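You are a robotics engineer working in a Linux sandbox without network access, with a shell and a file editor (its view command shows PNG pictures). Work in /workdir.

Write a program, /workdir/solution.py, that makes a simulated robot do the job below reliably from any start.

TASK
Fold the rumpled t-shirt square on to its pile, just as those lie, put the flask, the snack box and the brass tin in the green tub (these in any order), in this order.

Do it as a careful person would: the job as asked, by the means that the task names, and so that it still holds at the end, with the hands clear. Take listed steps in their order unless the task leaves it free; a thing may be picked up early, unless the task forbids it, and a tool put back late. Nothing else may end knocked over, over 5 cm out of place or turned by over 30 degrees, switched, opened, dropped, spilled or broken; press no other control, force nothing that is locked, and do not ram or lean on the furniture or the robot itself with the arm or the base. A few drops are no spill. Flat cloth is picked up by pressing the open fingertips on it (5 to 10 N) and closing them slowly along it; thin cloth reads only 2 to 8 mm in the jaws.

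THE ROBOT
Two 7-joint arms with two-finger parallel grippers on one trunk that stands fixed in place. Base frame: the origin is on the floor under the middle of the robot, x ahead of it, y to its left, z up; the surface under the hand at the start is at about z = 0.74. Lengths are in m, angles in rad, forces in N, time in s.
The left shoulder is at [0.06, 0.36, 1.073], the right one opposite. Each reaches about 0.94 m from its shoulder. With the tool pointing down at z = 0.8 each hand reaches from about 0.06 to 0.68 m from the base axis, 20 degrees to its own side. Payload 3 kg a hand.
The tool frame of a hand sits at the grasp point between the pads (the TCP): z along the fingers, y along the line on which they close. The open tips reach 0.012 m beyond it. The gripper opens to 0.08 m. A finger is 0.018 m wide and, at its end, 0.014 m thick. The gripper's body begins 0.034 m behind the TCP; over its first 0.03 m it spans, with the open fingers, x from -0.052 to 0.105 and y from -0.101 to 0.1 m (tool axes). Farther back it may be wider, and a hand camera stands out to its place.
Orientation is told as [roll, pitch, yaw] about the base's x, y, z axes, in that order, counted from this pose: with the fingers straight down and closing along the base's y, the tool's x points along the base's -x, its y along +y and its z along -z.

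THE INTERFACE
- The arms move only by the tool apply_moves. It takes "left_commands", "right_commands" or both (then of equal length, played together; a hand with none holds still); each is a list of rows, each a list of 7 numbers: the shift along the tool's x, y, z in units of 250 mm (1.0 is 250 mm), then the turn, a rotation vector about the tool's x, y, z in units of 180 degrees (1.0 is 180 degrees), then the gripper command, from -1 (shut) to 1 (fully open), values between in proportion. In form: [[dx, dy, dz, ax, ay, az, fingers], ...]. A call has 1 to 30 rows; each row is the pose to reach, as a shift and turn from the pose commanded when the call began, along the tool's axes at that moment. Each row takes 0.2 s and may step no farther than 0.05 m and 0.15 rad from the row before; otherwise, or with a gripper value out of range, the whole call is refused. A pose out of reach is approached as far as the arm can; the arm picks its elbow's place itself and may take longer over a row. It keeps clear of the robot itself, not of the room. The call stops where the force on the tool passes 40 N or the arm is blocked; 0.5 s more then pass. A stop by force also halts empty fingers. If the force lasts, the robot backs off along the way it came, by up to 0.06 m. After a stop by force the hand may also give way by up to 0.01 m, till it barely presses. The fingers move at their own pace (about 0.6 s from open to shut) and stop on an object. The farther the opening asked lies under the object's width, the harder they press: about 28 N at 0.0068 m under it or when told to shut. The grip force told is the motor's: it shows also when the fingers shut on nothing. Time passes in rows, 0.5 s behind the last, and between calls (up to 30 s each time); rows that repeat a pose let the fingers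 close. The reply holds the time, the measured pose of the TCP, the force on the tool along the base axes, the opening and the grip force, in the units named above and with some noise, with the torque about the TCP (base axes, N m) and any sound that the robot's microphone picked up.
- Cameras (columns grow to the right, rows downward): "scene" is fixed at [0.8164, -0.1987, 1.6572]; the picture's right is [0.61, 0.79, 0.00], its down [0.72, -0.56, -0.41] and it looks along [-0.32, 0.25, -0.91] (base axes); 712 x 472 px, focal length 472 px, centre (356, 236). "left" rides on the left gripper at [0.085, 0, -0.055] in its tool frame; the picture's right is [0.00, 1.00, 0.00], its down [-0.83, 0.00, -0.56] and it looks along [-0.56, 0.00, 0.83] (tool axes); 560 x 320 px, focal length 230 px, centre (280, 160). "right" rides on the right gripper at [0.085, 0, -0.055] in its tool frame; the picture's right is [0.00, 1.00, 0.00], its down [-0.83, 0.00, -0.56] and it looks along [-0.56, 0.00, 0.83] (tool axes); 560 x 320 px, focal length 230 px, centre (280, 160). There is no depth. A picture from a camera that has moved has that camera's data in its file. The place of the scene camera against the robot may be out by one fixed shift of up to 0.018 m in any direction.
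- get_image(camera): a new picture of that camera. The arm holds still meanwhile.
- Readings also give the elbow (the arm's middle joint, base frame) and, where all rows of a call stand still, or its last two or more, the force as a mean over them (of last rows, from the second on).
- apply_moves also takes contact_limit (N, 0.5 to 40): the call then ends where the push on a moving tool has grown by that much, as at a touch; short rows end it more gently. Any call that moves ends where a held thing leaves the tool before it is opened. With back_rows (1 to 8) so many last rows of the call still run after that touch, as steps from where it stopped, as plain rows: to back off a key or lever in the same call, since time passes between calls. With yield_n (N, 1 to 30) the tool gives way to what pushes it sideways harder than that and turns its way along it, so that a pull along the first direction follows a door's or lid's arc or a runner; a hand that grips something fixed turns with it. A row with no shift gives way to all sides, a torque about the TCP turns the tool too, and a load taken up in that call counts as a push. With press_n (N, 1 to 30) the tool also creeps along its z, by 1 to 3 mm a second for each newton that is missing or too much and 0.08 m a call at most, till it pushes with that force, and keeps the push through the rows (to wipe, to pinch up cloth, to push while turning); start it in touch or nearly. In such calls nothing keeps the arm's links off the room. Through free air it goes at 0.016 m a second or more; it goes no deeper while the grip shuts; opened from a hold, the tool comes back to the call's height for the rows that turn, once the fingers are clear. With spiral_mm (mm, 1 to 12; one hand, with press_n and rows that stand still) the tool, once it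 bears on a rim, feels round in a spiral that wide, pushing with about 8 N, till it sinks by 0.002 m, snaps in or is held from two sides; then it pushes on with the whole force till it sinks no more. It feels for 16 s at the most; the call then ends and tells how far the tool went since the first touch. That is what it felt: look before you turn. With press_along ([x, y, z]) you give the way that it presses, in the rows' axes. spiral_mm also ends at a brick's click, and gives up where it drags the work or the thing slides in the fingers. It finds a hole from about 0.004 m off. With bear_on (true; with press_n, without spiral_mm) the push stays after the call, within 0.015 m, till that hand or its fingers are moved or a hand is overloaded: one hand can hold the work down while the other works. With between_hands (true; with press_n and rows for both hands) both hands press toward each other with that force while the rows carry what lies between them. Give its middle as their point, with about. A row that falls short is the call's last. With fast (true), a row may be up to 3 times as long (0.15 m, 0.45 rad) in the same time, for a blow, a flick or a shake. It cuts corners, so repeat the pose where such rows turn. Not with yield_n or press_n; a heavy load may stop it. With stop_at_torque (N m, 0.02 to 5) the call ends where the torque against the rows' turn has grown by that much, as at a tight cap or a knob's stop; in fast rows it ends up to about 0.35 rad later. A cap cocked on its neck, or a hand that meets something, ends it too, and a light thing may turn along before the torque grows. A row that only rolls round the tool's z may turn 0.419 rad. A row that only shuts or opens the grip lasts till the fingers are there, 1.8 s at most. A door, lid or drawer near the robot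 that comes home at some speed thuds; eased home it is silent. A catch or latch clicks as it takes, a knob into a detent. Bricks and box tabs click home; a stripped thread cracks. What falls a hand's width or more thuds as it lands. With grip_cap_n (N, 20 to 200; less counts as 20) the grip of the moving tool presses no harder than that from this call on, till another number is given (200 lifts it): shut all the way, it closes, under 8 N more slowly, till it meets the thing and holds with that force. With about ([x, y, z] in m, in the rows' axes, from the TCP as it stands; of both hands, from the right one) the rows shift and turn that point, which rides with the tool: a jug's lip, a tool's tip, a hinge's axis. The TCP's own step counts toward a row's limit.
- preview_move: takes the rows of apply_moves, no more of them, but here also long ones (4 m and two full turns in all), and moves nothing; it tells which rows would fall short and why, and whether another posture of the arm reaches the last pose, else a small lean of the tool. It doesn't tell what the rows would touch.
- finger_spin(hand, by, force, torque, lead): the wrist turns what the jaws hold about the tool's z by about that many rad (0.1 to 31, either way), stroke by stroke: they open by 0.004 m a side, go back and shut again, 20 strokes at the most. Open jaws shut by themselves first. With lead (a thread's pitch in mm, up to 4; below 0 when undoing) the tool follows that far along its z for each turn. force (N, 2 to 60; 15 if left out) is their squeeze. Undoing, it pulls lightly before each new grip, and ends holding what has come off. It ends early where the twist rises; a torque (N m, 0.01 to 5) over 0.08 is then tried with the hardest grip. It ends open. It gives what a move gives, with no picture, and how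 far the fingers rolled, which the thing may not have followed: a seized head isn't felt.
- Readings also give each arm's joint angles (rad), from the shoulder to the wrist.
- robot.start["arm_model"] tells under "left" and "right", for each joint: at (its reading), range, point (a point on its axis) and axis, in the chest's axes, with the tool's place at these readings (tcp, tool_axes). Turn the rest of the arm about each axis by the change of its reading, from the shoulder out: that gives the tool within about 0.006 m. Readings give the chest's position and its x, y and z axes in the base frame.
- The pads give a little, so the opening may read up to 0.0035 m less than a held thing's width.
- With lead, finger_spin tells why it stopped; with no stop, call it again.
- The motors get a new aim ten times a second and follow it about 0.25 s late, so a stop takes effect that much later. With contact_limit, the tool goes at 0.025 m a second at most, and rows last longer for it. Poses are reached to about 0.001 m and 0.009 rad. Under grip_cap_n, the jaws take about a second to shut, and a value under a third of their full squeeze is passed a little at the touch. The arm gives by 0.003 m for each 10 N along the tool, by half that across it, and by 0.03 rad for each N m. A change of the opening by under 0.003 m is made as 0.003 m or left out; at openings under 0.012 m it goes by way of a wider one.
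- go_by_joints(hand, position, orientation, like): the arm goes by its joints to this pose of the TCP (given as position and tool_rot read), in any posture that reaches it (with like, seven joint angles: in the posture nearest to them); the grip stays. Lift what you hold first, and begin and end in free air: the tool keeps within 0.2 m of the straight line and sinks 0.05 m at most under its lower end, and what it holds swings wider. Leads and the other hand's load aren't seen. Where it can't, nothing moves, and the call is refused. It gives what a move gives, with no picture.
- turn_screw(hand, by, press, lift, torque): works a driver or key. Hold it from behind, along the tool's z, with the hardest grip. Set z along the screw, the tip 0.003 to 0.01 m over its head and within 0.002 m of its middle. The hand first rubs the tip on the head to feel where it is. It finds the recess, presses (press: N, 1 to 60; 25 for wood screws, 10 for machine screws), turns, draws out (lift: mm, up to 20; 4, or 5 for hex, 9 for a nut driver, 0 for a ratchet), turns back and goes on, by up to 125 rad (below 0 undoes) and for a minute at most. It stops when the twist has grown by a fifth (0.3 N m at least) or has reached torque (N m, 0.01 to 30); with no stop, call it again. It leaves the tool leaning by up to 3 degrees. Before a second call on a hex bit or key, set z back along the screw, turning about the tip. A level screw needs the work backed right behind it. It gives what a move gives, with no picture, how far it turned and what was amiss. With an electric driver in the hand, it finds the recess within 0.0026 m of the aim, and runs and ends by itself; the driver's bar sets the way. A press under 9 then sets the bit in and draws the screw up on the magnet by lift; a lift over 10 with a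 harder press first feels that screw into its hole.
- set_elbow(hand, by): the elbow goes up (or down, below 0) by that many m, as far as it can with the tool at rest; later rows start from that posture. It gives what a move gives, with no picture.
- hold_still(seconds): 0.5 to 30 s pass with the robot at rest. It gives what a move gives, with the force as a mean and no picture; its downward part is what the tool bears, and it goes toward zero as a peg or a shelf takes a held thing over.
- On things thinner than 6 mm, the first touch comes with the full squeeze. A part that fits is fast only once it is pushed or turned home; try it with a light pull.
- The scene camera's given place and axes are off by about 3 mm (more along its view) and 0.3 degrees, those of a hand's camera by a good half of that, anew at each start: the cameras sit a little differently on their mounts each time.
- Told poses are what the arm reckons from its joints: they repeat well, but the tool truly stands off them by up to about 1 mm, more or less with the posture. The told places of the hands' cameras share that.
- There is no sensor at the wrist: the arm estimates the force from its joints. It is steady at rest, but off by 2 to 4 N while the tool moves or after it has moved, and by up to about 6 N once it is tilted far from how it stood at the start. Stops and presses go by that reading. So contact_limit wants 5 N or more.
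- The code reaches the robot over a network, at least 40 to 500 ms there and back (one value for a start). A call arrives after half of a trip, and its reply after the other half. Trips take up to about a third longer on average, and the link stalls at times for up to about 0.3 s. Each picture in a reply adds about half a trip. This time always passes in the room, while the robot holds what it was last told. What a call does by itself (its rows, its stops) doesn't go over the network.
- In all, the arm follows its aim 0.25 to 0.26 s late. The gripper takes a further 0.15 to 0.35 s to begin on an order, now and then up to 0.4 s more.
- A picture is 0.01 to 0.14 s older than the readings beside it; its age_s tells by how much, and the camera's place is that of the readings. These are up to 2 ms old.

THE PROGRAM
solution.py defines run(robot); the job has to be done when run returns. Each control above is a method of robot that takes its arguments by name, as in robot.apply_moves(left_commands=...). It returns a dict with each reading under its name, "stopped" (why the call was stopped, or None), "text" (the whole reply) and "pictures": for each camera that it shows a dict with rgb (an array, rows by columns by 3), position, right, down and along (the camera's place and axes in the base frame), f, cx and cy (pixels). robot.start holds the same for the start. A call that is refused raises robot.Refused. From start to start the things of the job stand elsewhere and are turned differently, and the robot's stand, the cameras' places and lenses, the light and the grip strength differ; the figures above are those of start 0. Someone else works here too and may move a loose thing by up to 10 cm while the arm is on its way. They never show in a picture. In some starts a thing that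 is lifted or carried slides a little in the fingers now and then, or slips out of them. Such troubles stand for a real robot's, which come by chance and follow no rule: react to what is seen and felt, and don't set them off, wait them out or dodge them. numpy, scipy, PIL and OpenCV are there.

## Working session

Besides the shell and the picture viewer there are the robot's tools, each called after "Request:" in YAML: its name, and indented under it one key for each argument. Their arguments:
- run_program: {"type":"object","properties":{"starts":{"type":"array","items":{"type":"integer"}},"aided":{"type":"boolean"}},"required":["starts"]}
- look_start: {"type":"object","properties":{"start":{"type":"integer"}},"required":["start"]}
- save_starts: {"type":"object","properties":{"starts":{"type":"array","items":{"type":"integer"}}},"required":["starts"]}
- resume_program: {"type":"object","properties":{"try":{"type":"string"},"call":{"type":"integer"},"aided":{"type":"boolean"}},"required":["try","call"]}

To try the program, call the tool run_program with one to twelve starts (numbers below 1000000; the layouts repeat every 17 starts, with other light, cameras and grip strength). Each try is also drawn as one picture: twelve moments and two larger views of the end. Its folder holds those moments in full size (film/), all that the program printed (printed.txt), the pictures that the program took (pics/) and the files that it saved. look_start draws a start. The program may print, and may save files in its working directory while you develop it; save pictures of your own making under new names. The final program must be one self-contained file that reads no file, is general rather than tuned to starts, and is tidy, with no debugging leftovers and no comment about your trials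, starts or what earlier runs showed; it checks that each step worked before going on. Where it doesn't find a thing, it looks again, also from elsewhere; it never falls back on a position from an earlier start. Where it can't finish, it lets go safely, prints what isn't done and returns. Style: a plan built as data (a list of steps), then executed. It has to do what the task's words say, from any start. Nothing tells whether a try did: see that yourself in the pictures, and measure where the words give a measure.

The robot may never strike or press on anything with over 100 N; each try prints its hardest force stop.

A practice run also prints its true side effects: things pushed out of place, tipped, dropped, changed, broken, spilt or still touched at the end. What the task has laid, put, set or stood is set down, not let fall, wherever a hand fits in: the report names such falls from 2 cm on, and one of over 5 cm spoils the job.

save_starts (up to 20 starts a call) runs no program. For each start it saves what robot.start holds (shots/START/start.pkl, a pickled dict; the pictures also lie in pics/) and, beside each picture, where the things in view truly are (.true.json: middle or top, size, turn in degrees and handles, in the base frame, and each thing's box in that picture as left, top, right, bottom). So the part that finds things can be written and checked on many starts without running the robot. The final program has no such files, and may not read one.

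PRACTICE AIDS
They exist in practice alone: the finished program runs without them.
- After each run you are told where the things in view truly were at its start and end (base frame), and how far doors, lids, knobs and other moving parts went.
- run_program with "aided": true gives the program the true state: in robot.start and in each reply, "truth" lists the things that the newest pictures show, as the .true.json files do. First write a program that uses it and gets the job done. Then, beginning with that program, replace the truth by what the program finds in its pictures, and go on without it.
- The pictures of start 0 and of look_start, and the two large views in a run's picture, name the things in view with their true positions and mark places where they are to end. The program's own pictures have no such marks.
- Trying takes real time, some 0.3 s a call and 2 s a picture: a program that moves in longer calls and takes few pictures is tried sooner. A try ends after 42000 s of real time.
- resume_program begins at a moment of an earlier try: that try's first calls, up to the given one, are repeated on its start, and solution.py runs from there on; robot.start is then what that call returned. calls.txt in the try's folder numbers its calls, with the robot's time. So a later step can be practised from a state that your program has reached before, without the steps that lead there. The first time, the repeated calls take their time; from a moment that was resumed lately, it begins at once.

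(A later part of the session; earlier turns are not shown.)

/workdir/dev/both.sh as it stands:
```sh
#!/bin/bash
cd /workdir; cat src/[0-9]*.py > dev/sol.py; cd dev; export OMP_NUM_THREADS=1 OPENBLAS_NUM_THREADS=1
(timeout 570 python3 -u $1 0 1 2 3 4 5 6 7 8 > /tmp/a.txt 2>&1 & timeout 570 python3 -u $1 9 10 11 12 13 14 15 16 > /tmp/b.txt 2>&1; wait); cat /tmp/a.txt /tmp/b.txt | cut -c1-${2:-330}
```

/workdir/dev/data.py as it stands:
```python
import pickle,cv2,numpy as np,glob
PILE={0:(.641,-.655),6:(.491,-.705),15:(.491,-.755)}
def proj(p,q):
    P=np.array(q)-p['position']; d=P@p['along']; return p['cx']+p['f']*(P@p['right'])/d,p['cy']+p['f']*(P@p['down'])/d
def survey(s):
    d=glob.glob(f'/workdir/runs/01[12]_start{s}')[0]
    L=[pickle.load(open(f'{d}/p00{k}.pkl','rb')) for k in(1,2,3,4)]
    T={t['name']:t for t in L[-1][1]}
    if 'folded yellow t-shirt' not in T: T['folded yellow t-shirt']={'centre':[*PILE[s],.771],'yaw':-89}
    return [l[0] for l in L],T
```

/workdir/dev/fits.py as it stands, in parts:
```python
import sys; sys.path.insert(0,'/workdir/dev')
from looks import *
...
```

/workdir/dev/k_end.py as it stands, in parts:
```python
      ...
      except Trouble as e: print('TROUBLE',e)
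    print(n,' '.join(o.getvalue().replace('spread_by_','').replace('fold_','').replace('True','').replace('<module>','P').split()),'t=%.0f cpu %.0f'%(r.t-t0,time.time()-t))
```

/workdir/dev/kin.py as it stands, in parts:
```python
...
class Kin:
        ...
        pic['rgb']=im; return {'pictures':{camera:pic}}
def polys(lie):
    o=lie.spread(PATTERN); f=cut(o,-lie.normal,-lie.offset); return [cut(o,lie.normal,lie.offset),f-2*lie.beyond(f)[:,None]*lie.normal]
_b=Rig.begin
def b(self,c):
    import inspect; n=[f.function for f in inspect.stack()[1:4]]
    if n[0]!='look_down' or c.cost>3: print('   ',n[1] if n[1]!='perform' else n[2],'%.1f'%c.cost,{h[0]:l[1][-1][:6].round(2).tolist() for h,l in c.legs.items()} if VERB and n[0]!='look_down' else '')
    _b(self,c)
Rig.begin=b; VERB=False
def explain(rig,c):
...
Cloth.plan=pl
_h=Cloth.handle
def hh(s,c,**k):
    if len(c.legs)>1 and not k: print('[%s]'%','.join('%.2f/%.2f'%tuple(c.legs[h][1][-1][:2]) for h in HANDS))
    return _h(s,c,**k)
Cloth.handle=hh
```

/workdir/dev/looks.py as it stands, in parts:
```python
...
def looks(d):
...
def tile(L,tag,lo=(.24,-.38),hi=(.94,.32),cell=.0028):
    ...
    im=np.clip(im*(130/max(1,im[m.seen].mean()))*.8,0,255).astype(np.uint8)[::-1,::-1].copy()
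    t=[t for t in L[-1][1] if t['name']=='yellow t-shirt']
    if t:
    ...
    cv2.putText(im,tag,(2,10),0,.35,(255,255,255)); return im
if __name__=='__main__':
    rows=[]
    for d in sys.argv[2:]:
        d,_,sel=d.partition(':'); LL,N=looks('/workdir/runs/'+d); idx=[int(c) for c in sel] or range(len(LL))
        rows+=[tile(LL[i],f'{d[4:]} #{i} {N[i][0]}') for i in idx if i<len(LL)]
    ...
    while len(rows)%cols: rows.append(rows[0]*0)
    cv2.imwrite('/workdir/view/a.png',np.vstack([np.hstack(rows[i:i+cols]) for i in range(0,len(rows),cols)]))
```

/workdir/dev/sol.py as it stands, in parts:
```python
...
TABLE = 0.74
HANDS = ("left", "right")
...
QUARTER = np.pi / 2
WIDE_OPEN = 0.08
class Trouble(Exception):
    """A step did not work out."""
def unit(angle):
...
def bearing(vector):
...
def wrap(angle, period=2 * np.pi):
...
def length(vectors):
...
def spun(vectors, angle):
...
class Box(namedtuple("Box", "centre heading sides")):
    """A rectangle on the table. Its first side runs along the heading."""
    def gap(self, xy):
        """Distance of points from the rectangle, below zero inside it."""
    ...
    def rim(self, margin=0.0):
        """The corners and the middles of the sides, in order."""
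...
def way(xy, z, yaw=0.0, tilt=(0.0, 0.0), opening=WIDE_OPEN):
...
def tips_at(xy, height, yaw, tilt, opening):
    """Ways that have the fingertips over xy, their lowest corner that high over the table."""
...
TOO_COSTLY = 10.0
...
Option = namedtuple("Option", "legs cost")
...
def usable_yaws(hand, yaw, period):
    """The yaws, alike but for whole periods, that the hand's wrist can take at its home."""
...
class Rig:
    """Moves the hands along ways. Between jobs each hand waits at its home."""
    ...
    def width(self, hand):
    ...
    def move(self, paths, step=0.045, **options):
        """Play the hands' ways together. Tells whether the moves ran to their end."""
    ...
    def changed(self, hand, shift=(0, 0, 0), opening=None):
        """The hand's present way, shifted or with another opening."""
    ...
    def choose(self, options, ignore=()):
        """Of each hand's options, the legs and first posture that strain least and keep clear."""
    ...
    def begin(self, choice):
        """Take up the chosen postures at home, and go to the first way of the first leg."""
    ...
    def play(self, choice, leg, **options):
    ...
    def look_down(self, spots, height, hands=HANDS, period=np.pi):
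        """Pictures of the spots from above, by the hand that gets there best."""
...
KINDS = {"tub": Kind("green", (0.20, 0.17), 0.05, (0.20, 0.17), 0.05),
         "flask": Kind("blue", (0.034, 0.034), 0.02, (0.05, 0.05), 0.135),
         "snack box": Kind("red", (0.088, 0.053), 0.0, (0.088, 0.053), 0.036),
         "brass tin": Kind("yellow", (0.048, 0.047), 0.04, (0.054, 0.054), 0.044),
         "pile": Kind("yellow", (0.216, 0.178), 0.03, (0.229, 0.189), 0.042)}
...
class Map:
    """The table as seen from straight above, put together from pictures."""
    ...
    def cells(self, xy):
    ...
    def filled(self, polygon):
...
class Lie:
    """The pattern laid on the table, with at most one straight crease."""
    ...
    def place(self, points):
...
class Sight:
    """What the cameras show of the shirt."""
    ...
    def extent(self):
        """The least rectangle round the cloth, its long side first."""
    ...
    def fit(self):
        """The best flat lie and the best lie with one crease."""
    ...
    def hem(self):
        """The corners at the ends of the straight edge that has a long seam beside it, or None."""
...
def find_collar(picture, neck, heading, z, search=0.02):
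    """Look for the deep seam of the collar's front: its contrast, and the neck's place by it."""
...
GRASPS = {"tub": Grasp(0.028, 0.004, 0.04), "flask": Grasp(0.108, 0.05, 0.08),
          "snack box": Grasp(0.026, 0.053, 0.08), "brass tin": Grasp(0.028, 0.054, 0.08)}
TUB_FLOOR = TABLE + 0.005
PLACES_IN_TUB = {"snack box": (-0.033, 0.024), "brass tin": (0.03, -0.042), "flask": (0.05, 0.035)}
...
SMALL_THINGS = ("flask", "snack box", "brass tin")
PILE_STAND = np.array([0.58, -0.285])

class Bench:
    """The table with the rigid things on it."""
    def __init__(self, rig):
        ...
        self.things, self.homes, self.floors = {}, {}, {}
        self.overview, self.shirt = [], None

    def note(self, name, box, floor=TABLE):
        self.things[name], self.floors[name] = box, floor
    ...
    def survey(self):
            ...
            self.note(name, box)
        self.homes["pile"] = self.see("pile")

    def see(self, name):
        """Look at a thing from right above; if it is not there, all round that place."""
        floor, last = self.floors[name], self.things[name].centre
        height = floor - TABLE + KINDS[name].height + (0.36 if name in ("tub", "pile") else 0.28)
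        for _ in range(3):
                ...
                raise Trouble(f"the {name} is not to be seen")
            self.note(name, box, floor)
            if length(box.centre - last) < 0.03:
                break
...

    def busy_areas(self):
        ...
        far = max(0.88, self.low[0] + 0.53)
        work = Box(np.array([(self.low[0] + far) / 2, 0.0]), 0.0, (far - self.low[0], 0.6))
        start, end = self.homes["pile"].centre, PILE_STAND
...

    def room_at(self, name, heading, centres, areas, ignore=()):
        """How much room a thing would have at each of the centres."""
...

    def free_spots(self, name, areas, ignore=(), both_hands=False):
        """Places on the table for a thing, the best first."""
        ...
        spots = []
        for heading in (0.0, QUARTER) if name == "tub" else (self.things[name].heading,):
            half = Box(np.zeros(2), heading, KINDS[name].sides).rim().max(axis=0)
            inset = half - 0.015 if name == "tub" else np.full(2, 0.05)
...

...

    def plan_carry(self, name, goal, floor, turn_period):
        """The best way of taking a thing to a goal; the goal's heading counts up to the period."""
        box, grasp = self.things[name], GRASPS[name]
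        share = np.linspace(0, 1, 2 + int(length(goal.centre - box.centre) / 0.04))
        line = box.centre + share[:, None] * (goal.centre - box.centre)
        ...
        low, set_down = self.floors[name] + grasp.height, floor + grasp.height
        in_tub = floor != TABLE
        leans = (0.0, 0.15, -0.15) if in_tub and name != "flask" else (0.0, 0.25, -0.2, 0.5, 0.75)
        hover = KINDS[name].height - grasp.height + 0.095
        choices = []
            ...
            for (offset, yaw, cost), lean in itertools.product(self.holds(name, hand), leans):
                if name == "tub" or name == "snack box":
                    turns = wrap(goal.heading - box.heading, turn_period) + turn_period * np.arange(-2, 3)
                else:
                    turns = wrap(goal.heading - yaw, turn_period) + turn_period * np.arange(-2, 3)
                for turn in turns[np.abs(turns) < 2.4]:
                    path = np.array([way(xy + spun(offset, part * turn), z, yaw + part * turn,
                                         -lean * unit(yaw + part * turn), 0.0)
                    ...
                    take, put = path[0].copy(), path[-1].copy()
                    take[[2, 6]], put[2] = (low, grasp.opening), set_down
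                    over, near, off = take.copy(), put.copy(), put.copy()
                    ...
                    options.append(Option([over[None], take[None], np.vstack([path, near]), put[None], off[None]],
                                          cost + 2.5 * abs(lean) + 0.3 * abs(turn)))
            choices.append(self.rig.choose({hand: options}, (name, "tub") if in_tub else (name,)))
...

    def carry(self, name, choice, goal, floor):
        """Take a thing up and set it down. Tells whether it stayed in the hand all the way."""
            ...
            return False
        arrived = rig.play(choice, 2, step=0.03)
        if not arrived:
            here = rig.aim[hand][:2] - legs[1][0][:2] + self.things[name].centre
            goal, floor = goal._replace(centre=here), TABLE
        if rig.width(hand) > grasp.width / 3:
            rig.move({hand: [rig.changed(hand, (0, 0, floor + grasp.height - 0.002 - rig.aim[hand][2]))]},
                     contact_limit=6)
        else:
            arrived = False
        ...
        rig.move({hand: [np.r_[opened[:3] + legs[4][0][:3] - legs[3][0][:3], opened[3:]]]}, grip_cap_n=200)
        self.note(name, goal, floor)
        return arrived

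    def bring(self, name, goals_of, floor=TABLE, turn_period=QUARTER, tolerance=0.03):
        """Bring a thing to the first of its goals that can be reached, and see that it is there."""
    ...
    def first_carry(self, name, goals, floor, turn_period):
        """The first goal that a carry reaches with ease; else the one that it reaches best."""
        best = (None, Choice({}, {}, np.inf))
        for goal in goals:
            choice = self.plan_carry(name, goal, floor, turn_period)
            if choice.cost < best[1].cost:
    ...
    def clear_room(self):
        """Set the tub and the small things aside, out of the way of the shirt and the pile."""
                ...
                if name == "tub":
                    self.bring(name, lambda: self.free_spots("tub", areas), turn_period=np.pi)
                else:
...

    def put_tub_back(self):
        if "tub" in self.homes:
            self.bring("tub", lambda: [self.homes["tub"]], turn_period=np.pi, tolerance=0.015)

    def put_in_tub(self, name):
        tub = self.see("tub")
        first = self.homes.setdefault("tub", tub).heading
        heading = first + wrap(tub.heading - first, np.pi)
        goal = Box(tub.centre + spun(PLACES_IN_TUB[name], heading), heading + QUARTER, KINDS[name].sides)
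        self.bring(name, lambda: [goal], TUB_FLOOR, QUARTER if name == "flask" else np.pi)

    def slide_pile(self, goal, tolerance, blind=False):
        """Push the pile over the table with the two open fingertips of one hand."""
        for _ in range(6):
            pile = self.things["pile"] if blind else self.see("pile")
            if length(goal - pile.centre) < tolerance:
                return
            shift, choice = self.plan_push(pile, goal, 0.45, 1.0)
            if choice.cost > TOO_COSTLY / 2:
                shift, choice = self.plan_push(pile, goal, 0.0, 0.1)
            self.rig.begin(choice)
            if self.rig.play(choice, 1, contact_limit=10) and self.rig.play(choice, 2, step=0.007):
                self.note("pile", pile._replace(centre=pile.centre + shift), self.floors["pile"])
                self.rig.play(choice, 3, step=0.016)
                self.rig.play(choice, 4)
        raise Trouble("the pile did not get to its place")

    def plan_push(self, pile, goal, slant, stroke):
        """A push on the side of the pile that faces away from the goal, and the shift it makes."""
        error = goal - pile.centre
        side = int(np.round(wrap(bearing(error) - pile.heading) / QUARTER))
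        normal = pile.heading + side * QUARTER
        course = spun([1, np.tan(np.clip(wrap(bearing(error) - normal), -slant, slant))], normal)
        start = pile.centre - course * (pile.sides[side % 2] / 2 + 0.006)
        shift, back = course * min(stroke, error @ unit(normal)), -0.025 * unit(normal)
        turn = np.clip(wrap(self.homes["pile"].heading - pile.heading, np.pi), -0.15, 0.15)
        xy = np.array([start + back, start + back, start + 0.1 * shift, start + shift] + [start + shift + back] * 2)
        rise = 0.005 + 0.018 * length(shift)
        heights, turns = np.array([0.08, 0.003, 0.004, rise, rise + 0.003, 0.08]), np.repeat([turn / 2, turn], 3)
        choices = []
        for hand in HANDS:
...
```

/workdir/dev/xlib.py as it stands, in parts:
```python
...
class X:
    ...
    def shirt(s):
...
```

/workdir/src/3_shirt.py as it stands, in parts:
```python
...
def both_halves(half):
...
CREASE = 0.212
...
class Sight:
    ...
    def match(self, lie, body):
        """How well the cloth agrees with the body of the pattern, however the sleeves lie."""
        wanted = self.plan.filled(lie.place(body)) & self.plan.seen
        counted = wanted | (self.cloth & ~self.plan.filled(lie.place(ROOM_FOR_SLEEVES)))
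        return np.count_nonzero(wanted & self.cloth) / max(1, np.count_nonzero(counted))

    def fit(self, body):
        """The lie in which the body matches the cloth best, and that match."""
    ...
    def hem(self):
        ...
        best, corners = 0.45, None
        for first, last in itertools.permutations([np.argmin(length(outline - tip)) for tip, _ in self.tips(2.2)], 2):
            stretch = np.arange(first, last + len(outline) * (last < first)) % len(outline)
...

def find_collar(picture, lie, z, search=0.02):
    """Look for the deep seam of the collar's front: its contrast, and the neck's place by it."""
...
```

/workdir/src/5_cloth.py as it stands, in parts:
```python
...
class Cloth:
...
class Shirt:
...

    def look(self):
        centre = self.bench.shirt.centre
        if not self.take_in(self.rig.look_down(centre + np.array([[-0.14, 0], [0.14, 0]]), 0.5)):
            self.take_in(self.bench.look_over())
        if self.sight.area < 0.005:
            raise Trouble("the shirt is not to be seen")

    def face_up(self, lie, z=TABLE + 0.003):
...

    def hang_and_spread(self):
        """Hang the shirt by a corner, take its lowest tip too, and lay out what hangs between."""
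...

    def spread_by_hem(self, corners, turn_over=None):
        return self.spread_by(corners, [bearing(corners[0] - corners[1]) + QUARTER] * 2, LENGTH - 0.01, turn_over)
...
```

```bash
cd /workdir && python3 - <<'E'
s=open('/workdir/src/4_things.py').read()
def rep(a,b,n=1):
    global s
    assert s.count(a)>=1,a
    s=s.replace(a,b)
rep('PILE_STAND = np.array([0.58, -0.285])','PILE_STAND = -0.13')
rep('''        self.overview, self.shirt = [], None
''','''        self.overview, self.shirt = [], None
        self.chance = np.random.default_rng(0)
''')
rep('''        self.homes["pile"] = self.see("pile")

''','''        self.face_pile()

    def face_pile(self):
        """Let the pile's heading point to the end at which its collars lie."""
        pile, top = self.see("pile"), TABLE + KINDS["pile"].height
        picture, = self.rig.look_down([pile.centre], 0.42)
        headings = pile.heading + np.array([0, np.pi])
        contrasts = [find_collar(picture, Lie(pile.centre + 0.1 * unit(heading), heading + np.pi), top)[0]
                     for heading in headings]
        self.note("pile", pile._replace(heading=wrap(headings[np.argmax(contrasts)])))

''')
rep('''        floor, last = self.floors[name], self.things[name].centre
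''','''        floor, (last, heading, _) = self.floors[name], self.things[name]
''')
rep('''            self.note(name, box, floor)
            if length(box.centre - last) < 0.03:''','''            box = box._replace(heading=heading + wrap(box.heading - heading, np.pi))
            self.note(name, box, floor)
            if length(box.centre - last) < 0.03:''')
a=s.index('        work = Box(np.array([(self.low[0] + far)'); b=s.index('    def room_at')
s=s[:a]+'''        x, y = self.things["pile"].centre
        return [Box(np.array([(self.low[0] + far) / 2, 0.02]), 0.0, (far - self.low[0], 0.64)),
                Box(np.array([x, (y + PILE_STAND) / 2 - 0.06]), 0.0, (0.29, PILE_STAND - y + 0.34))]

'''+s[b:]
rep('''        for heading in (0.0, QUARTER) if name == "tub" else (self.things[name].heading,):
''','''        first = self.homes.get(name, self.things[name]).heading
        for heading in first + wrap(np.array([0, QUARTER]) - first, np.pi) if name == "tub" else (first,):
''')
rep('''    def plan_carry(self, name, goal, floor, turn_period):
        """The best way of taking a thing to a goal; the goal's heading counts up to the period."""
        box, grasp = self.things[name], GRASPS[name]
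''','''    def plan_carry(self, name, goal, floor, misses):
        """The best way of taking a thing to a goal. After misses, other ways get a chance."""
        box, grasp = self.things[name], GRASPS[name]
        in_tub = floor != TABLE
        period = 2 * np.pi if name == "tub" else np.pi if in_tub and name != "flask" else QUARTER
''')
rep('''        in_tub = floor != TABLE
        leans = (0.0, 0.15, -0.15) if in_tub and name != "flask" else (0.0, 0.25, -0.2, 0.5, 0.75)
''','''        leans = ((0.0, 0.25, 0.5) if name == "tub" else (0.0, 0.15, -0.15) if in_tub and name != "flask"
                 else (0.0, 0.25, -0.2, 0.5, 0.75))
''')
rep('''                if name == "tub" or name == "snack box":
                    turns = wrap(goal.heading - box.heading, turn_period) + turn_period * np.arange(-2, 3)
                else:
                    turns = wrap(goal.heading - yaw, turn_period) + turn_period * np.arange(-2, 3)
''','''                start = box.heading if name in ("tub", "snack box") else yaw
                turns = wrap(goal.heading - start, period) + period * np.arange(-2, 3)
                clear = 0.025 * lean * (name == "tub")
''')
rep('''way(xy + spun(offset, part * turn), z, yaw''','''way(xy + spun(offset, part * turn), z + clear, yaw''')
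rep('''take[[2, 6]], put[2] = (low, grasp.opening), set_down''','''take[[2, 6]], put[2] = (low + clear, grasp.opening), set_down + clear''')
rep('''cost + 2.5 * abs(lean) + 0.3 * abs(turn)))''','''cost + 2.5 * abs(lean) + 0.3 * abs(turn) + min(misses, 3) * self.chance.random()))''')
rep('''        arrived = rig.play(choice, 2, step=0.03)
        if not arrived:
            here = rig.aim[hand][:2] - legs[1][0][:2] + self.things[name].centre
            goal, floor = goal._replace(centre=here), TABLE
        if rig.width(hand) > grasp.width / 3:
            rig.move({hand: [rig.changed(hand, (0, 0, floor + grasp.height - 0.002 - rig.aim[hand][2]))]},
                     contact_limit=6)
''','''        box, take, set_down = self.things[name], legs[1][0], legs[3][0][2] - 0.002
        self.homes.setdefault(name, box)
        arrived = rig.play(choice, 2, step=0.03)
        turn = rig.aim[hand][3] - take[3]
        box = Box(rig.aim[hand][:2] + spun(box.centre - take[:2], turn), box.heading + turn, box.sides)
        if not arrived:
            set_down, floor = set_down + TABLE - floor, TABLE
        if rig.width(hand) > grasp.width / 3:
            rig.move({hand: [rig.changed(hand, (0, 0, set_down - rig.aim[hand][2]))]}, contact_limit=6)
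''')
rep('''        self.note(name, goal, floor)
        return arrived''','''        self.note(name, box, floor)
        return arrived''')
rep('def carry(self, name, choice, goal, floor):','def carry(self, name, choice, floor):')
a=s.index('    def bring('); b=s.index('        """The first goal that a carry')
s=s[:a]+'''    def bring(self, name, goals_of, floor=TABLE, tolerance=0.03):
        """Bring a thing to the first of its goals that can be reached, and see that it is there."""
        self.see(name)
        for misses in range(8):
            goal, choice = self.first_carry(name, goals_of(), floor, misses)
            if choice.cost > TOO_COSTLY * 0.7:
                goal, choice = self.first_carry(name, self.free_spots(name, [], both_hands=True), TABLE, misses)
                if choice.cost > TOO_COSTLY:
                    raise Trouble(f"no safe way to carry the {name}")
                self.carry(name, choice, TABLE)
                self.see(name)
                continue
            arrived = self.carry(name, choice, floor)
            if length(self.see(name).centre - goal.centre) < tolerance and arrived:
                return
        raise Trouble(f"the {name} did not get to its place")

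    def first_carry(self, name, goals, floor, misses):
'''+s[b:]
rep('self.plan_carry(name, goal, floor, turn_period)','self.plan_carry(name, goal, floor, misses)')
rep('self.free_spots("tub", areas), turn_period=np.pi)','self.free_spots("tub", areas))')
a=s.index('    def put_tub_back(')
s=s[:a]+'''    def put_tub_back(self):
        home = self.homes.get("tub")
        if home is None:
            return
        if self.shirt and self.shirt.gap(home.rim()).min() < 0:
            raise Trouble("the shirt lies where the tub stood")
        self.bring("tub", lambda: [home], tolerance=0.015)

    def put_in_tub(self, name):
        def goals():
            tub = self.see("tub")
            return [Box(tub.centre + spun(PLACES_IN_TUB[name], tub.heading), tub.heading + QUARTER, KINDS[name].sides)]

        self.bring(name, goals, TUB_FLOOR)

    def fetch_pile(self):
        """Slide the pile to where both hands reach it."""
        self.homes["pile"] = self.see("pile")
        self.slide_pile(np.array([self.homes["pile"].centre[0], PILE_STAND]), 0.035)

    def put_pile_back(self):
        if "pile" in self.homes:
            self.slide_pile(self.homes["pile"].centre, 0.025)

    def slide_pile(self, goal, tolerance):
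        """Push the pile over the table with the two open fingertips of one hand."""
        pile = self.things["pile"]
        for _ in range(6):
            if length(goal - pile.centre) < tolerance:
                return
            shift, choice = self.plan_push(pile, goal)
            self.rig.begin(choice)
            if self.rig.play(choice, 1, contact_limit=10) and self.rig.play(choice, 2, step=0.007):
                self.note("pile", pile._replace(centre=pile.centre + shift), self.floors["pile"])
                self.rig.play(choice, 3, step=0.02)
                self.rig.play(choice, 4)
            pile = self.see("pile")
        raise Trouble("the pile did not get to its place")

    def plan_push(self, pile, goal):
        """A square push on the side of the pile that faces away from the goal, and its shift."""
        error = goal - pile.centre
        side = int(np.round(wrap(bearing(error) - pile.heading) / QUARTER))
        normal = pile.heading + side * QUARTER
        course = unit(normal + np.clip(wrap(bearing(error) - normal), -0.07, 0.07))
        start = pile.centre - course * (pile.sides[side % 2] / 2 + 0.008)
        shift, back = course * (error @ course), -0.025 * course
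        turn = np.clip(wrap(self.homes["pile"].heading - pile.heading), -0.15, 0.15)
        xy = start + np.array([back, back, 0.02 * course, shift, shift + back, shift + back])
        heights, turns = np.array([0.08, 0.009, 0.009, 0.009, 0.016, 0.08]), np.repeat([turn / 2, turn], 3)
        choices = []
        for hand in HANDS:
            options = []
            for yaw, lean in itertools.product(usable_yaws(hand, normal, np.pi), (0.25, 0.12, 0.02, 0.4)):
                ways = tips_at(xy, heights, yaw + turns, lean * unit(normal + turns).T, WIDE_OPEN)
                camera_over_pile = np.cos(yaw - normal) < 0 and self.floors["pile"] > TABLE
                options.append(Option([ways[:1], ways[1:2], ways[2:3], ways[3:4], ways[4:]],
                                      8 * abs(lean - 0.25) + 4 * camera_over_pile))
            choices.append(self.rig.choose({hand: options}, ("pile",)))
        return shift, min(choices, key=lambda choice: choice.cost)
'''
open('/workdir/src/4_things.py','w').write(s)
s=open('/workdir/src/5_cloth.py').read()
s+='''        self.bench.shirt = None
        self.bench.note("pile", pile, TABLE + 0.016)
'''
open('/workdir/src/5_cloth.py','w').write(s)
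E
cat > src/6_plan.py <<'E'


# ---------------------------------------------------------------------------------------------
# The plan.
# ---------------------------------------------------------------------------------------------

# needs: the step that has to have worked before this one is tried
Step = namedtuple("Step", "title action needs")


def make_plan(bench, shirt):
    def look_over():
        bench.survey()
        shirt.find()

    return [
        Step("look over the table", look_over, None),
        Step("make room", bench.clear_room, "look over the table"),
        Step("spread and double the shirt", shirt.spread_and_double, "make room"),
        Step("fetch the pile", bench.fetch_pile, "spread and double the shirt"),
        Step("fold the shirt on to the pile", shirt.fold_onto_pile, "fetch the pile"),
        Step("put the pile back", bench.put_pile_back, "look over the table"),
        Step("put the tub back", bench.put_tub_back, "look over the table"),
        Step("put the snack box in the tub", lambda: bench.put_in_tub("snack box"), "look over the table"),
        Step("put the brass tin in the tub", lambda: bench.put_in_tub("brass tin"), "look over the table"),
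        Step("put the flask in the tub", lambda: bench.put_in_tub("flask"), "look over the table"),
        Step("take the hands away", bench.rig.go_home, None),
    ]


def run(robot):
    rig = Rig(robot)
    bench = Bench(rig)
    done = {None}
    for step in make_plan(bench, Shirt(rig, bench)):
        try:
            if step.needs not in done:
                raise Trouble(f"'{step.needs}' has to come first")
            step.action()
            done.add(step.title)
        except (Trouble, robot.Refused) as trouble:
            print(f"Not done: {step.title} ({trouble})")
E
python3 - <<'E'
s=open('/workdir/src/5_cloth.py').read()
s=s.replace('''    def look(self):
        centre = self.bench.shirt.centre
        if not self.take_in(self.rig.look_down(centre + np.array([[-0.14, 0], [0.14, 0]]), 0.5)):
            self.take_in(self.bench.look_over())
        if self.sight.area < 0.005:
            raise Trouble("the shirt is not to be seen")
''','''    def find(self):
        if not self.take_in(self.bench.overview):
            self.search()

    def search(self):
        if not self.take_in(self.bench.look_over()):
            self.take_in(self.bench.look_over(-0.12) + self.bench.look_over(0.12))
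        if self.sight.area < 0.005:
            raise Trouble("the shirt is not to be seen")

    def look(self):
        centre = self.bench.shirt.centre
        if not self.take_in(self.rig.look_down(centre + np.array([[-0.14, 0], [0.14, 0]]), 0.5)):
            self.search()
''')
open('/workdir/src/5_cloth.py','w').write(s)
E
cat src/[0-9]*.py > dev/sol.py
cat > dev/hems.py <<'E'
import sys; sys.path.insert(0,'/workdir/dev')
from looks import *
import glob
def sets(args):
    for a in args:
        if a.endswith('.pkl'):
            for f in sorted(glob.glob('/workdir/runs/'+a)): yield f[18:-4],[pickle.load(open(f,'rb'))]
        else:
            d,_,sel=a.partition(':'); LL=looks('/workdir/runs/'+d)[0]
            for i in ([int(c,36) for c in sel] or range(len(LL))):
                if i<len(LL): yield f'{d[4:]}#{i}',LL[i]
if __name__=='__main__':
  ims=[]; cell=float(sys.argv[2]); R=.3
  for tag,L in sets(sys.argv[3:]):
    c=np.array([t for t in L[-1][1] if t['name']=='yellow t-shirt'][0]['centre'][:2])
    S=Sight([l[0] for l in L],c-[.33,.3],c+[.33,.3],[]); c=S.extent().centre; h=S.hem(); im=tile(L,tag,c-R,c+R,cell); m=Map([],c-R,c+R,cell)
    P=lambda q:tuple((np.array(m.shape)-m.cells(q))[::-1].astype(int).tolist())
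    if h is not None: cv2.line(im,P(h[0]),P(h[1]),(0,255,0))
    (f,a),(d,b)=S.fit(FLAT),S.fit(DOUBLED)
    if max(a,b)>.75: cv2.polylines(im,[np.int32([P(q) for q in (f.place(FLAT) if a>b else d.place(DOUBLED))])],True,(255,0,255))
    cv2.putText(im,'flat %.2f dbl %.2f'%(a,b),(2,im.shape[0]-4),0,.38,(255,255,255)); n=int(.6/cell)-1; ims.append(im[:n,:n])
  cols=int(sys.argv[1])
  while len(ims)%cols: ims.append(ims[0]*0)
  cv2.imwrite('/workdir/view/a.png',np.vstack([np.hstack(ims[i:i+cols]) for i in range(0,len(ims),cols)]))
E
cd dev; time python3 hems.py 7 .003 '007_start*/*laid*.pkl' 013_start3:24 013_start9:25 013_start12:5 015_start56:0
```

```text
real	0m4.266s
user	0m4.109s
sys	0m0.218s
```

View /workdir/view/a.png

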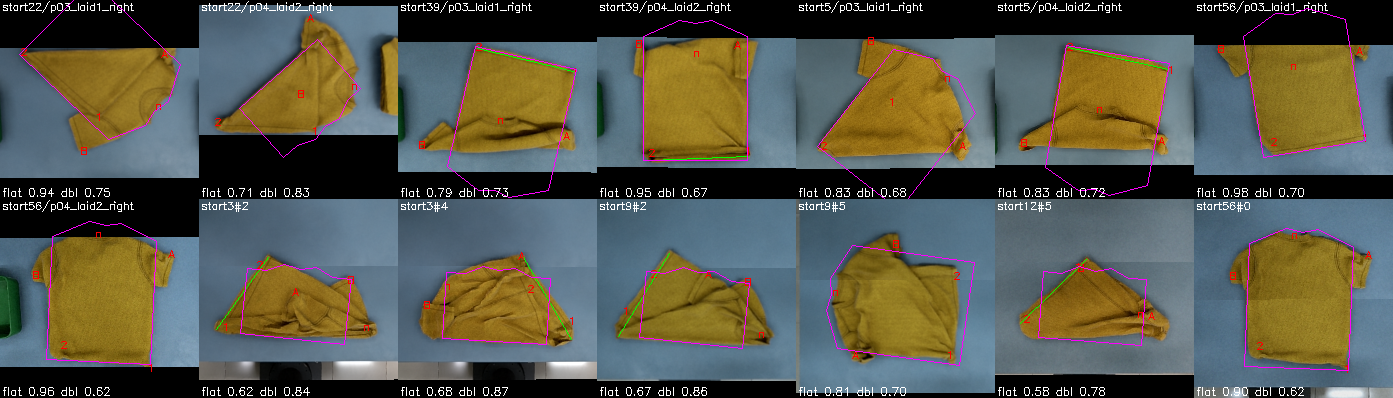

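```bash
cd /workdir && python3 - <<'E'
s=open('src/3_shirt.py').read()
s=s.replace('''        wanted = self.plan.filled(lie.place(body)) & self.plan.seen
        counted = wanted | (self.cloth & ~self.plan.filled(lie.place(ROOM_FOR_SLEEVES)))
        return np.count_nonzero(wanted & self.cloth) / max(1, np.count_nonzero(counted))
''','''        wanted = self.plan.filled(lie.place(body))
        stray = self.cloth & ~wanted & ~self.plan.filled(lie.place(ROOM_FOR_SLEEVES))
        cells = 1.015 * cv2.contourArea(body.astype(np.float32)) / self.plan.cell ** 2
        return np.count_nonzero(wanted & self.cloth) / (cells + np.count_nonzero(stray))
''').replace('self.tips(2.2)], 2)','self.tips(2.5)], 2)').replace('search=0.02)','search=0.027)')
open('src/3_shirt.py','w').write(s)
k=open('dev/kin.py').read()
a=k.index('def polys'); b=k.index('_b=Rig.begin')
k=k[:a]+'''SHAPE=both_halves([[0,0],[.048,-.01],[.13,.028],[.25,.085],[.197,.175],[.157,.16],[.156,.41]])
def flat(neck,h): return [Lie(np.array(neck),h).place(SHAPE)]
def doubled(neck,h): L=Lie(np.array(neck),h); return [L.place(np.minimum(SHAPE,[9,CREASE])),L.place(DOUBLED)]
sol.lowest_tip=lambda p,top: top-[.03*np.sin(top[0]*999),-.03,.44]
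sol.find_collar=lambda p,lie,z,search=0:(.04+.001*np.cos(lie.heading+np.pi),lie.neck)
'''+k[b:]
k=k.replace("_b=Rig.begin","_b=Rig.enter").replace("Rig.begin=b","Rig.enter=b").replace("inspect.stack()[1:4]]","inspect.stack()[1:7] if f.function not in('begin','lift','handle','hh','spread_by')]")
k=k.replace("print('   ',n[1] if n[1]!='perform' else n[2],","print('   ',n[0],")
a=k.index('_h=Cloth.handle')
k=k[:a]+'''_h=Cloth.handle
def hh(s,c,*a):
    print('[%s]'%','.join('%.2f/%.2f'%tuple(c.legs[h][3][-1][:2]) for h in HANDS))
    return _h(s,c,*a)
Cloth.handle=hh
'''
open('dev/kin.py','w').write(k)
E
cat > dev/k_all.py <<'E'
from kin import *
import kin,io,contextlib
for n in map(int,sys.argv[1:]):
    r=Kin(n); t=time.time(); rig=Rig(r); bench=Bench(rig); sh=Shirt(rig,bench); o=io.StringIO()
    with contextlib.redirect_stdout(o):
      try:
        bench.survey(); sh.find(); bench.clear_room(); o.truncate(0); o.seek(0); near=bench.low[0]; t0=r.t
        sh.look(); sh.hang_and_spread(); e=max(.39,near+.045)-.02
        def see(c): r.cloth=c; bench.shirt=Box(np.vstack(c).mean(0),0,(.4,.4)); sh.look()
        see([np.array([[e,.22],[e+.28,.1],[e+.17,-.1],[e+.22,-.22],[e,-.24]])]); print(sh.spread_by_hem(np.array([[e,.22],[e+.28,.1]])))
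        see([np.array([[e,.14],[e+.32,.14],[e+.32,-.17],[e,-.17]])]); print(sh.spread_by_hem(np.array([[e+.32,.14],[e+.32,-.17]])))
        H=[[HALF_WIDTH, LENGTH], [-HALF_WIDTH, LENGTH]]
        for neck,h in(([e+.41,-.02],np.pi),([max(.76,near+.42)-.39,-.02],0)):
            see(flat(neck,h)); L=sh.sight.fit(FLAT)[0]; print('| flip',sh.spread_by_hem(L.place(H),True)); see(flat(neck,h)); print(sh.double(L))
        bench.shirt=Box(np.array([.58,.12]),0,(.5,.22)); r.cloth=[]; bench.fetch_pile(); p=bench.things['pile']
        for sg in(1,-1):
            bench.note('pile',p); see(doubled([max(.56,near+.2),PILE_STAND+.25-sg*CREASE/2],sg*QUARTER)); print('|')
            try: sh.fold_onto_pile()
            except Trouble as e: print('TROUBLE')
        r.cloth=[]; bench.shirt=None; bench.note('pile',p,TABLE+.001); bench.put_pile_back()
      except Trouble as e: print('TROUBLE',e)
    print(n,'near %.2f'%near,' '.join(o.getvalue().replace('spread_by_','').replace('fold_onto_','').replace('True','').replace('hang_and_spread','hang').replace('slide_pile','P').split()),'t=%.0f cpu %.0f'%(r.t-t0,time.time()-t))
E
dev/both.sh k_all.py 520
```

```text
0 near 0.45 hang 4.3 catch 39.7 [0.49/0.11,0.49/-0.15] hem 7.2 [0.49/0.13,0.49/-0.17] hem 2.7 | flip False [0.76/0.22,0.46/0.22] double 5.5 | flip False [0.75/0.03,0.46/0.02] double 6.0 P 1.0 | TROUBLE | TROUBLE P 4.0 t=363 cpu 41
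1 near 0.40 hang 1.2 catch 4.3 [0.81/0.12,0.81/-0.16] hem 0.3 [0.44/0.13,0.44/-0.17] hem 3.1 [0.81/0.13,0.81/-0.17] hem 0.3 | flip [0.70/0.22,0.41/0.22] double 1.6 [0.44/0.13,0.44/-0.17] hem 3.4 | flip [0.41/0.22,0.69/0.21] double 6.6 P 0.0 | [0.54/-0.05,0.70/-0.05] pile 7.8 | TROUBLE P 4.0 t=461 cpu 31
2 near 0.24 hang 3.9 catch 3.0 [0.39/0.11,0.39/-0.15] hem 5.6 [0.39/0.13,0.39/-0.17] hem 1.8 [0.76/0.13,0.76/-0.17] hem 0.3 | flip [0.71/0.22,0.41/0.22] double 1.8 [0.39/0.13,0.39/-0.17] hem 1.4 | flip [0.38/0.21,0.66/0.21] double 1.3 P 0.0 | [0.39/-0.05,0.55/-0.05] pile 1.9 | [0.55/-0.05,0.39/-0.05] pile 9.5 P 4.0 t=504 cpu 33
3 near 0.30 hang 1.4 catch 3.1 [0.39/0.11,0.39/-0.15] hem 5.6 [0.39/0.13,0.39/-0.17] hem 1.8 [0.76/0.13,0.76/-0.17] hem 0.3 | flip [0.41/0.02,0.71/0.02] double 0.5 [0.39/0.13,0.39/-0.17] hem 1.4 | flip [0.38/0.21,0.66/0.21] double 5.4 P 0.0 | [0.44/-0.05,0.60/-0.05] pile 4.0 | [0.60/-0.21,0.44/-0.21] pile 5.5 P 4.0 t=509 cpu 34
4 near 0.45 hang 6.2 catch 47.7 [0.49/0.11,0.49/-0.15] hem 8.5 [0.49/0.13,0.49/-0.17] hem 3.1 | flip False [0.46/0.02,0.75/0.02] double 1.8 | flip False [0.75/0.03,0.46/0.02] double 5.5 P 0.0 | TROUBLE | TROUBLE P 4.0 t=353 cpu 64
5 near 0.24 hang 2.9 catch 3.0 [0.39/0.11,0.39/-0.15] hem 2.5 [0.39/0.13,0.39/-0.17] hem 1.8 [0.76/0.13,0.76/-0.17] hem 0.3 | flip [0.71/0.22,0.41/0.22] double 1.9 [0.39/0.13,0.39/-0.17] hem 1.4 | flip [0.38/0.21,0.66/0.21] double 1.3 P 0.0 | [0.39/-0.05,0.55/-0.05] pile 1.9 | [0.55/-0.05,0.39/-0.05] pile 9.6 P 4.0 t=509 cpu 35
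6 near 0.25 hang 3.0 catch 3.1 [0.39/0.11,0.39/-0.15] hem 2.7 [0.39/0.13,0.39/-0.17] hem 1.8 [0.76/0.13,0.76/-0.17] hem 0.3 | flip [0.71/0.22,0.41/0.22] double 2.4 [0.39/0.13,0.39/-0.17] hem 1.2 | flip [0.38/0.21,0.66/0.21] double 1.2 P 0.0 | [0.39/-0.05,0.55/-0.05] pile 1.9 | [0.55/-0.05,0.39/-0.05] pile 7.7 P 4.0 t=508 cpu 29
7 near 0.20 hang 4.6 catch 3.3 [0.39/0.11,0.39/-0.15] hem 2.7 [0.39/0.13,0.39/-0.17] hem 1.8 [0.76/0.13,0.76/-0.17] hem 0.3 | flip [0.71/0.22,0.41/0.22] double 2.4 [0.39/0.13,0.39/-0.17] hem 1.5 | flip [0.38/0.21,0.66/0.21] double 1.2 P 0.0 | [0.34/-0.05,0.50/-0.05] pile 2.3 | TROUBLE P 4.0 t=470 cpu 32
8 near 0.20 hang 5.4 catch 2.9 [0.39/0.11,0.39/-0.15] hem 2.7 [0.39/0.13,0.39/-0.17] hem 1.8 [0.76/0.13,0.76/-0.17] hem 0.3 | flip [0.71/0.22,0.41/0.22] double 2.4 [0.39/0.13,0.39/-0.17] hem 1.4 | flip [0.38/0.21,0.66/0.21] double 1.2 P 0.0 | [0.34/-0.05,0.50/-0.05] pile 2.3 | TROUBLE P 4.0 t=463 cpu 34
9 near 0.24 hang 1.7 catch 3.0 [0.39/0.11,0.39/-0.15] hem 5.7 [0.39/0.13,0.39/-0.17] hem 1.8 [0.76/0.13,0.76/-0.17] hem 0.3 | flip [0.71/0.22,0.41/0.22] double 1.8 [0.39/0.13,0.39/-0.17] hem 1.4 | flip [0.38/0.21,0.66/0.21] double 1.3 P 0.0 | [0.39/-0.05,0.55/-0.05] pile 1.9 | [0.55/-0.05,0.39/-0.05] pile 9.5 P 4.0 t=508 cpu 29
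10 near 0.30 hang 1.4 catch 3.1 [0.39/0.11,0.39/-0.15] hem 2.7 [0.39/0.13,0.39/-0.17] hem 1.8 [0.76/0.13,0.76/-0.17] hem 0.3 | flip [0.71/0.22,0.41/0.22] double 2.4 [0.39/0.13,0.39/-0.17] hem 1.4 | flip [0.38/0.21,0.66/0.21] double 1.2 P 0.0 | [0.44/-0.05,0.60/-0.05] pile 5.3 | [0.60/-0.21,0.44/-0.22] pile 3.6 P 4.0 t=508 cpu 25
11 near 0.35 hang 1.4 catch 3.0 [0.77/0.12,0.77/-0.15] hem 0.8 [0.39/0.13,0.39/-0.17] hem 2.4 MISS left [0.372 0.127 0.772] [0.022] [0.77/0.13,0.77/-0.17] hem 0.3 | flip [0.71/0.22,0.41/0.22] double 1.9 [0.39/0.13,0.39/-0.17] hem 1.9 | flip [0.38/0.21,0.66/0.21] double 1.2 P 0.0 | [0.49/-0.05,0.65/-0.05] pile 8.2 | [0.65/-0.21,0.49/-0.22] pile 3.1 P 4.0 t=500 cpu 30
12 near 0.25 hang 3.0 catch 3.0 [0.39/0.11,0.39/-0.15] hem 2.7 [0.39/0.13,0.39/-0.17] hem 1.8 [0.76/0.13,0.76/-0.17] hem 0.3 | flip [0.71/0.22,0.41/0.22] double 2.4 [0.39/0.13,0.39/-0.17] hem 1.4 | flip [0.38/0.21,0.66/0.21] double 1.2 P 0.0 | [0.39/-0.05,0.55/-0.05] pile 1.9 | [0.55/-0.05,0.39/-0.05] pile 7.8 P 4.0 t=513 cpu 29
13 near 0.24 hang 1.8 catch 3.1 [0.39/0.11,0.39/-0.15] hem 5.7 [0.39/0.13,0.39/-0.17] hem 1.8 [0.76/0.13,0.76/-0.17] hem 0.3 | flip [0.71/0.22,0.41/0.22] double 1.8 [0.39/0.13,0.39/-0.17] hem 1.4 | flip [0.38/0.21,0.66/0.21] double 1.3 P 0.0 | [0.39/-0.05,0.55/-0.05] pile 1.9 | [0.55/-0.05,0.39/-0.05] pile 9.5 P 4.0 t=500 cpu 36
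14 near 0.30 hang 2.9 catch 3.0 [0.39/0.11,0.39/-0.15] hem 5.7 MISS right [ 0.361 -0.142 0.929] [0.032] MISS right [ 0.368 -0.137 0.97 ] [0.028] MISS right [ 0.387 -0.166 0.979] [0.007] [0.39/0.13,0.39/-0.17] hem 1.8 [0.76/0.13,0.76/-0.17] hem 0.3 | flip [0.67/0.22,0.37/0.22] double 1.3 [0.39/0.13,0.39/-0.17] hem 1.4 | flip [0.38/0.21,0.66/0.21] double 1.2 P 0.0 | [0.44/-0.05,0.60/-0.05] pile 4.0 | [0.60/-0.21,0.44/-0.21] pile 5.6 P 4.0 t=506 cpu 27
15 near 0.25 hang 2.4 catch 3.0 [0.39/0.11,0.39/-0.15] hem 2.7 [0.39/0.13,0.39/-0.17] hem 1.8 [0.76/0.13,0.76/-0.17] hem 0.3 | flip [0.71/0.22,0.41/0.22] double 2.4 [0.39/0.13,0.39/-0.17] hem 1.4 | flip [0.38/0.21,0.66/0.21] double 1.2 P 0.0 | [0.39/-0.05,0.55/-0.05] pile 1.9 | [0.55/-0.05,0.39/-0.05] pile 7.8 P 4.0 t=513 cpu 29
16 near 0.35 hang 1.5 catch 3.0 [0.77/0.12,0.77/-0.15] hem 0.8 [0.39/0.13,0.39/-0.17] hem 2.0 MISS left [0.372 0.127 0.772] [0.041] [0.77/0.13,0.77/-0.17] hem 0.3 | flip [0.71/0.22,0.41/0.22] double 1.8 [0.39/0.13,0.39/-0.17] hem 2.0 | flip [0.38/0.21,0.66/0.21] double 1.2 P 0.0 | [0.49/-0.05,0.65/-0.05] pile 3.9 | [0.64/-0.21,0.49/-0.21] pile 4.5 MISS right [ 0.486 -0.252 0.936] [0.057] MISS right [ 0.486 -0.252 0.97 ] [0.11] MISS right [ 0.487 -0.258 0.974] [0.145] MISS right [ 0.488 -0.265 0.979] [0.176] MISS ri
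```

```bash
cd /workdir && cat > dev/k_v.py <<'E'
from kin import *
import kin,io,contextlib
n=int(sys.argv[1]); what=sys.argv[2]
r=Kin(n); rig=Rig(r); bench=Bench(rig); sh=Shirt(rig,bench)
with contextlib.redirect_stdout(io.StringIO()): bench.survey(); sh.find(); bench.clear_room()
print('L',n,{k:b.centre.round(2).tolist() for k,b in bench.things.items()}); near=bench.low[0]; e=max(.39,near+.045)-.02
def see(c): r.cloth=c; bench.shirt=Box(np.vstack(c).mean(0),0,(.4,.4)); sh.look()
_c=Rig.choose; ON=[0]
def ch(s,o,*a):
    c=_c(s,o,*a)
    if ON[0] and c.cost>1.5 and len(list(c.legs.values())[0][0])!=1 or ON[0] and len(list(c.legs.values())[0])>3 and c.cost>1.5: explain(s,c)
    return c
Rig.choose=ch; H=[[HALF_WIDTH, LENGTH], [-HALF_WIDTH, LENGTH]]; ON[0]=1
if 'h' in what: sh.look(); sh.hang_and_spread()
if 'e' in what: see([np.array([[e,.22],[e+.28,.1],[e+.17,-.1],[e+.22,-.22],[e,-.24]])]); print(sh.spread_by_hem(np.array([[e,.22],[e+.28,.1]])))
if 'f' in what: see(flat([e+.41,-.02],np.pi)); L=sh.sight.fit(FLAT)[0]; print('| flip',sh.spread_by_hem(L.place(H),True))
if 'p' in what:
    ON[0]=0; bench.shirt=Box(np.array([.58,.12]),0,(.5,.22)); r.cloth=[]; bench.fetch_pile(); p=bench.things['pile']; ON[0]=1
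    for sg in(1,-1):
        bench.note('pile',p); see(doubled([max(.56,near+.2),PILE_STAND+.25-sg*CREASE/2],sg*QUARTER)); print('|',sg)
        try: sh.fold_onto_pile()
        except Trouble as e: print('TROUBLE')
E
cd dev; (python3 k_v.py 0 hfp > /tmp/a.txt 2>&1 & python3 k_v.py 2 ep > /tmp/b.txt 2>&1; wait); cat /tmp/a.txt /tmp/b.txt | sed 's/np.int64//g; s/  */ /g' | cut -c1-200; python3 -c "
import pickle,numpy as np
m=pickle.load(open('/workdir/shots/0/start.pkl','rb'))['arm_model']
print(np.round(m['left']['range'],2).tolist()); print(np.round(m['right']['range'],2).tolist())"
```

```text
L 0 {'tub': [0.9, -0.38], 'flask': [0.51, -0.94], 'snack box': [0.51, -0.47], 'brass tin': [0.51, -0.79], 'pile': [0.69, -0.66]}
 cost 4.3
 right 2.5 at 53/58 [ 0.45 -0.24 0.93 0. 0.19 0.24] miss 1 margin j4 0.20 elbow 2.83 jump 0.40 pinch [ 0.52 -0.34 0.76 -1.28 0.09 -0.29]
 gap 0.393 ((54), (4), (4))
 hang_and_spread 4.3 
 cost 39.7
 left 39.7 at 42/48 [ 0.45 0.2 0.89 -1.3 0.31 -0.11] miss 19 margin j4 0.16 elbow 2.87 jump 0.46 pinch [ 0.56 -0.12 1.05 -1.3 0.51 -1.83]
 gap 0.094 ((18), (5), (4))
 catch 39.7 
 cost 37.6
 left 20.9 at 39/52 [ 0.88 0.13 0.78 -1.17 0.74 -0.32] miss 0 margin j2 0.44 elbow 1.14 jump 0.25 pinch [ 0.5 0.13 0.75 -1.17 0. -0. ]
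 right 13.2 at 39/52 [ 0.88 -0.17 0.78 1.17 0.67 0.25] miss 0 margin j2 0.50 elbow 1.19 jump 0.31 pinch [ 0.5 -0.16 0.75 1.17 0. 0. ]
 gap 0.157 ((11), (0), (4))
| flip False
 slide_pile 1.0 
| 1
 cost 29.8
 left 3.5 at 39/59 [ 0.59 -0.32 0.89 0.02 0.54 -0.43] miss 3 margin j7 0.71 elbow 1.23 jump 0.29 pinch [ 0.74 0.21 0.76 -1.58 -0. -0. ]
 right 2.8 at 21/59 [ 0.74 0.05 1.12 -1.58 0.02 0.56] miss 0 margin j7 0.17 elbow 1.09 jump 0.11 pinch [ 0.74 0.05 0.76 -1.58 0.01 0.55]
 gap -0.043 ((41), (10), (14))
 cost 12.7
 left 0.0 at 0/67 [ 0.51 0.32 1.02 -1.58 -0. 0. ] miss 0 margin j4 0.57 elbow 2.46 jump 0.04 pinch [ 0.56 0.21 0.76 -1.58 -0. -0. ]
 right 0.3 at 3/67 [ 0.53 -0.11 1. 1.56 -0. -0. ] miss 1 margin j4 0.82 elbow 2.22 jump 0.31 pinch [0.56 0.06 0.76 1.56 0. 0. ]
 gap -0.004 ((49), (10), (14))
TROUBLE
| -1
 cost 157.5
 left 136.5 at 38/60 [ 0.75 -0.35 0.86 0.02 0.63 -0.69] miss 66 margin j2 0.31 elbow 0.64 jump 0.02 pinch [ 0.56 0.18 0.76 1.57 -0. 0.15]
 right 0.1 at 13/60 [ 0.56 0.03 0.76 1.57 -0. 0. ] miss 0 margin j2 0.97 elbow 1.86 jump 0.01 pinch [ 0.56 0.03 0.76 1.57 -0. 0. ]
 gap -0.037 ((42), (16), (4))
 cost 32.2
 left 7.2 at 53/68 [ 0.74 -0.24 0.85 -3.12 0.74 -0.4 ] miss 0 margin j2 0.29 elbow 0.59 jump 0.15 pinch [ 0.74 0.19 0.76 -1.57 0. -0. ]
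 right 8.9 at 14/68 [ 0.74 0.03 0.76 1.57 -0. 0. ] miss 0 margin j2 0.48 elbow 0.88 jump 0.01 pinch [ 0.74 0.03 0.76 1.57 -0. 0. ]
 gap -0.020 ((51), (9), (4))
TROUBLE
L 2 {'tub': [0.81, -0.44], 'flask': [0.75, -0.68], 'snack box': [0.31, -0.95], 'brass tin': [0.53, -0.95], 'pile': [0.49, -0.66]}
 cost 5.6
 left 4.5 at 44/56 [ 0.39 0.11 0.77 -1.57 0.35 0.04] miss 2 margin j4 0.53 elbow 2.50 jump 0.69 pinch [ 0.39 0.19 0.75 -0.4 0. -0. ]
 right 0.6 at 47/56 [ 0.35 -0.15 0.85 1.57 0.11 -0.21] miss 0 margin j4 0.23 elbow 2.80 jump 0.20 pinch [ 0.63 0.08 0.75 2.74 -0. 0. ]
 gap 0.068 ((50), (10), (10))
 cost 8.9
 left 0.6 at 53/61 [ 0.35 0.11 0.89 -1.17 0.23 0.14] miss 0 margin j4 0.23 elbow 2.81 jump 0.23 pinch [ 0.63 0.08 0.76 -3.15 -0.15 0. ]
 right 0.6 at 52/61 [ 0.35 -0.15 0.85 1.97 0.11 -0.21] miss 0 margin j4 0.23 elbow 2.81 jump 0.27 pinch [ 0.38 0.19 0.76 -0. 0.3 -0. ]
 gap 0.030 ((9), (13), (10))
[0.39/0.11,0.39/-0.15]
 spread_by_hem 5.6 
True
 slide_pile 0.0 
| 1
 cost 1.9
 left 0.0 at 0/62 [ 0.52 0.32 1.02 -1.57 -0. 0. ] miss 0 margin j4 0.61 elbow 2.42 jump 0.08 pinch [ 0.65 0.21 0.76 -1.57 0. -0. ]
 right 0.0 at 0/62 [ 0.52 -0.29 1.02 1.57 -0. -0. ] miss 0 margin j4 0.63 elbow 2.41 jump 0.14 pinch [ 0.65 0.06 0.76 1.57 -0. 0. ]
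 gap 0.047 ((41), (10), (14))
 cost 9.5
 left 0.1 at 43/67 [ 0.39 0.06 0.89 -0.02 0.3 -0.09] miss 1 margin j4 0.33 elbow 2.71 jump 0.25 pinch [ 0.47 0.21 0.76 -1.57 0. -0. ]
 right 7.5 at 4/67 [ 0.48 -0.06 0.99 1.57 -0. -0. ] miss 5 margin j4 0.74 elbow 2.29 jump 0.30 pinch [ 0.47 0.06 0.76 1.57 -0. 0. ]
 gap 0.045 ((13), (16), (9))
[0.39/-0.05,0.55/-0.05]
 fold_onto_pile 1.9 
| -1
 cost 9.5
 left 1.4 at 16/56 [ 0.47 0.19 0.9 -1.57 -0. -0.3 ] miss 2 margin j4 0.42 elbow 2.62 jump 0.31 pinch [ 0.47 0.19 0.76 -1.57 -0. -0.3 ]
 right 2.3 at 37/56 [ 0.39 -0.32 0.89 -0.02 -0.12 0.07] miss 0 margin j4 0.18 elbow 2.86 jump 0.15 pinch [ 0.47 0.03 0.76 1.57 -0. -0.15]
 gap 0.027 ((36), (4), (8))
 cost 11.9
 left 0.0 at 0/66 [ 0.52 0.32 1.02 -1.57 -0. 0. ] miss 0 margin j4 0.62 elbow 2.41 jump 0.09 pinch [ 0.65 0.18 0.76 -1.57 -0. -0. ]
 right 0.0 at 0/66 [ 0.52 -0.29 1.02 1.57 -0. -0. ] miss 0 margin j4 0.63 elbow 2.41 jump 0.10 pinch [0.65 0.03 0.76 1.57 0. 0. ]
 gap -0.003 ((55), (9), (9))
[0.55/-0.05,0.39/-0.05]
 fold_onto_pile 9.5 
[[-2.86, 2.86], [-1.73, 1.73], [-2.86, 2.86], [0.1, 3.04], [-2.86, 2.86], [-0.58, 3.12], [-3.65, 2.08]]
[[-2.86, 2.86], [-1.73, 1.73], [-2.86, 2.86], [0.1, 3.04], [-2.86, 2.86], [-0.58, 3.12], [-3.65, 2.08]]
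```

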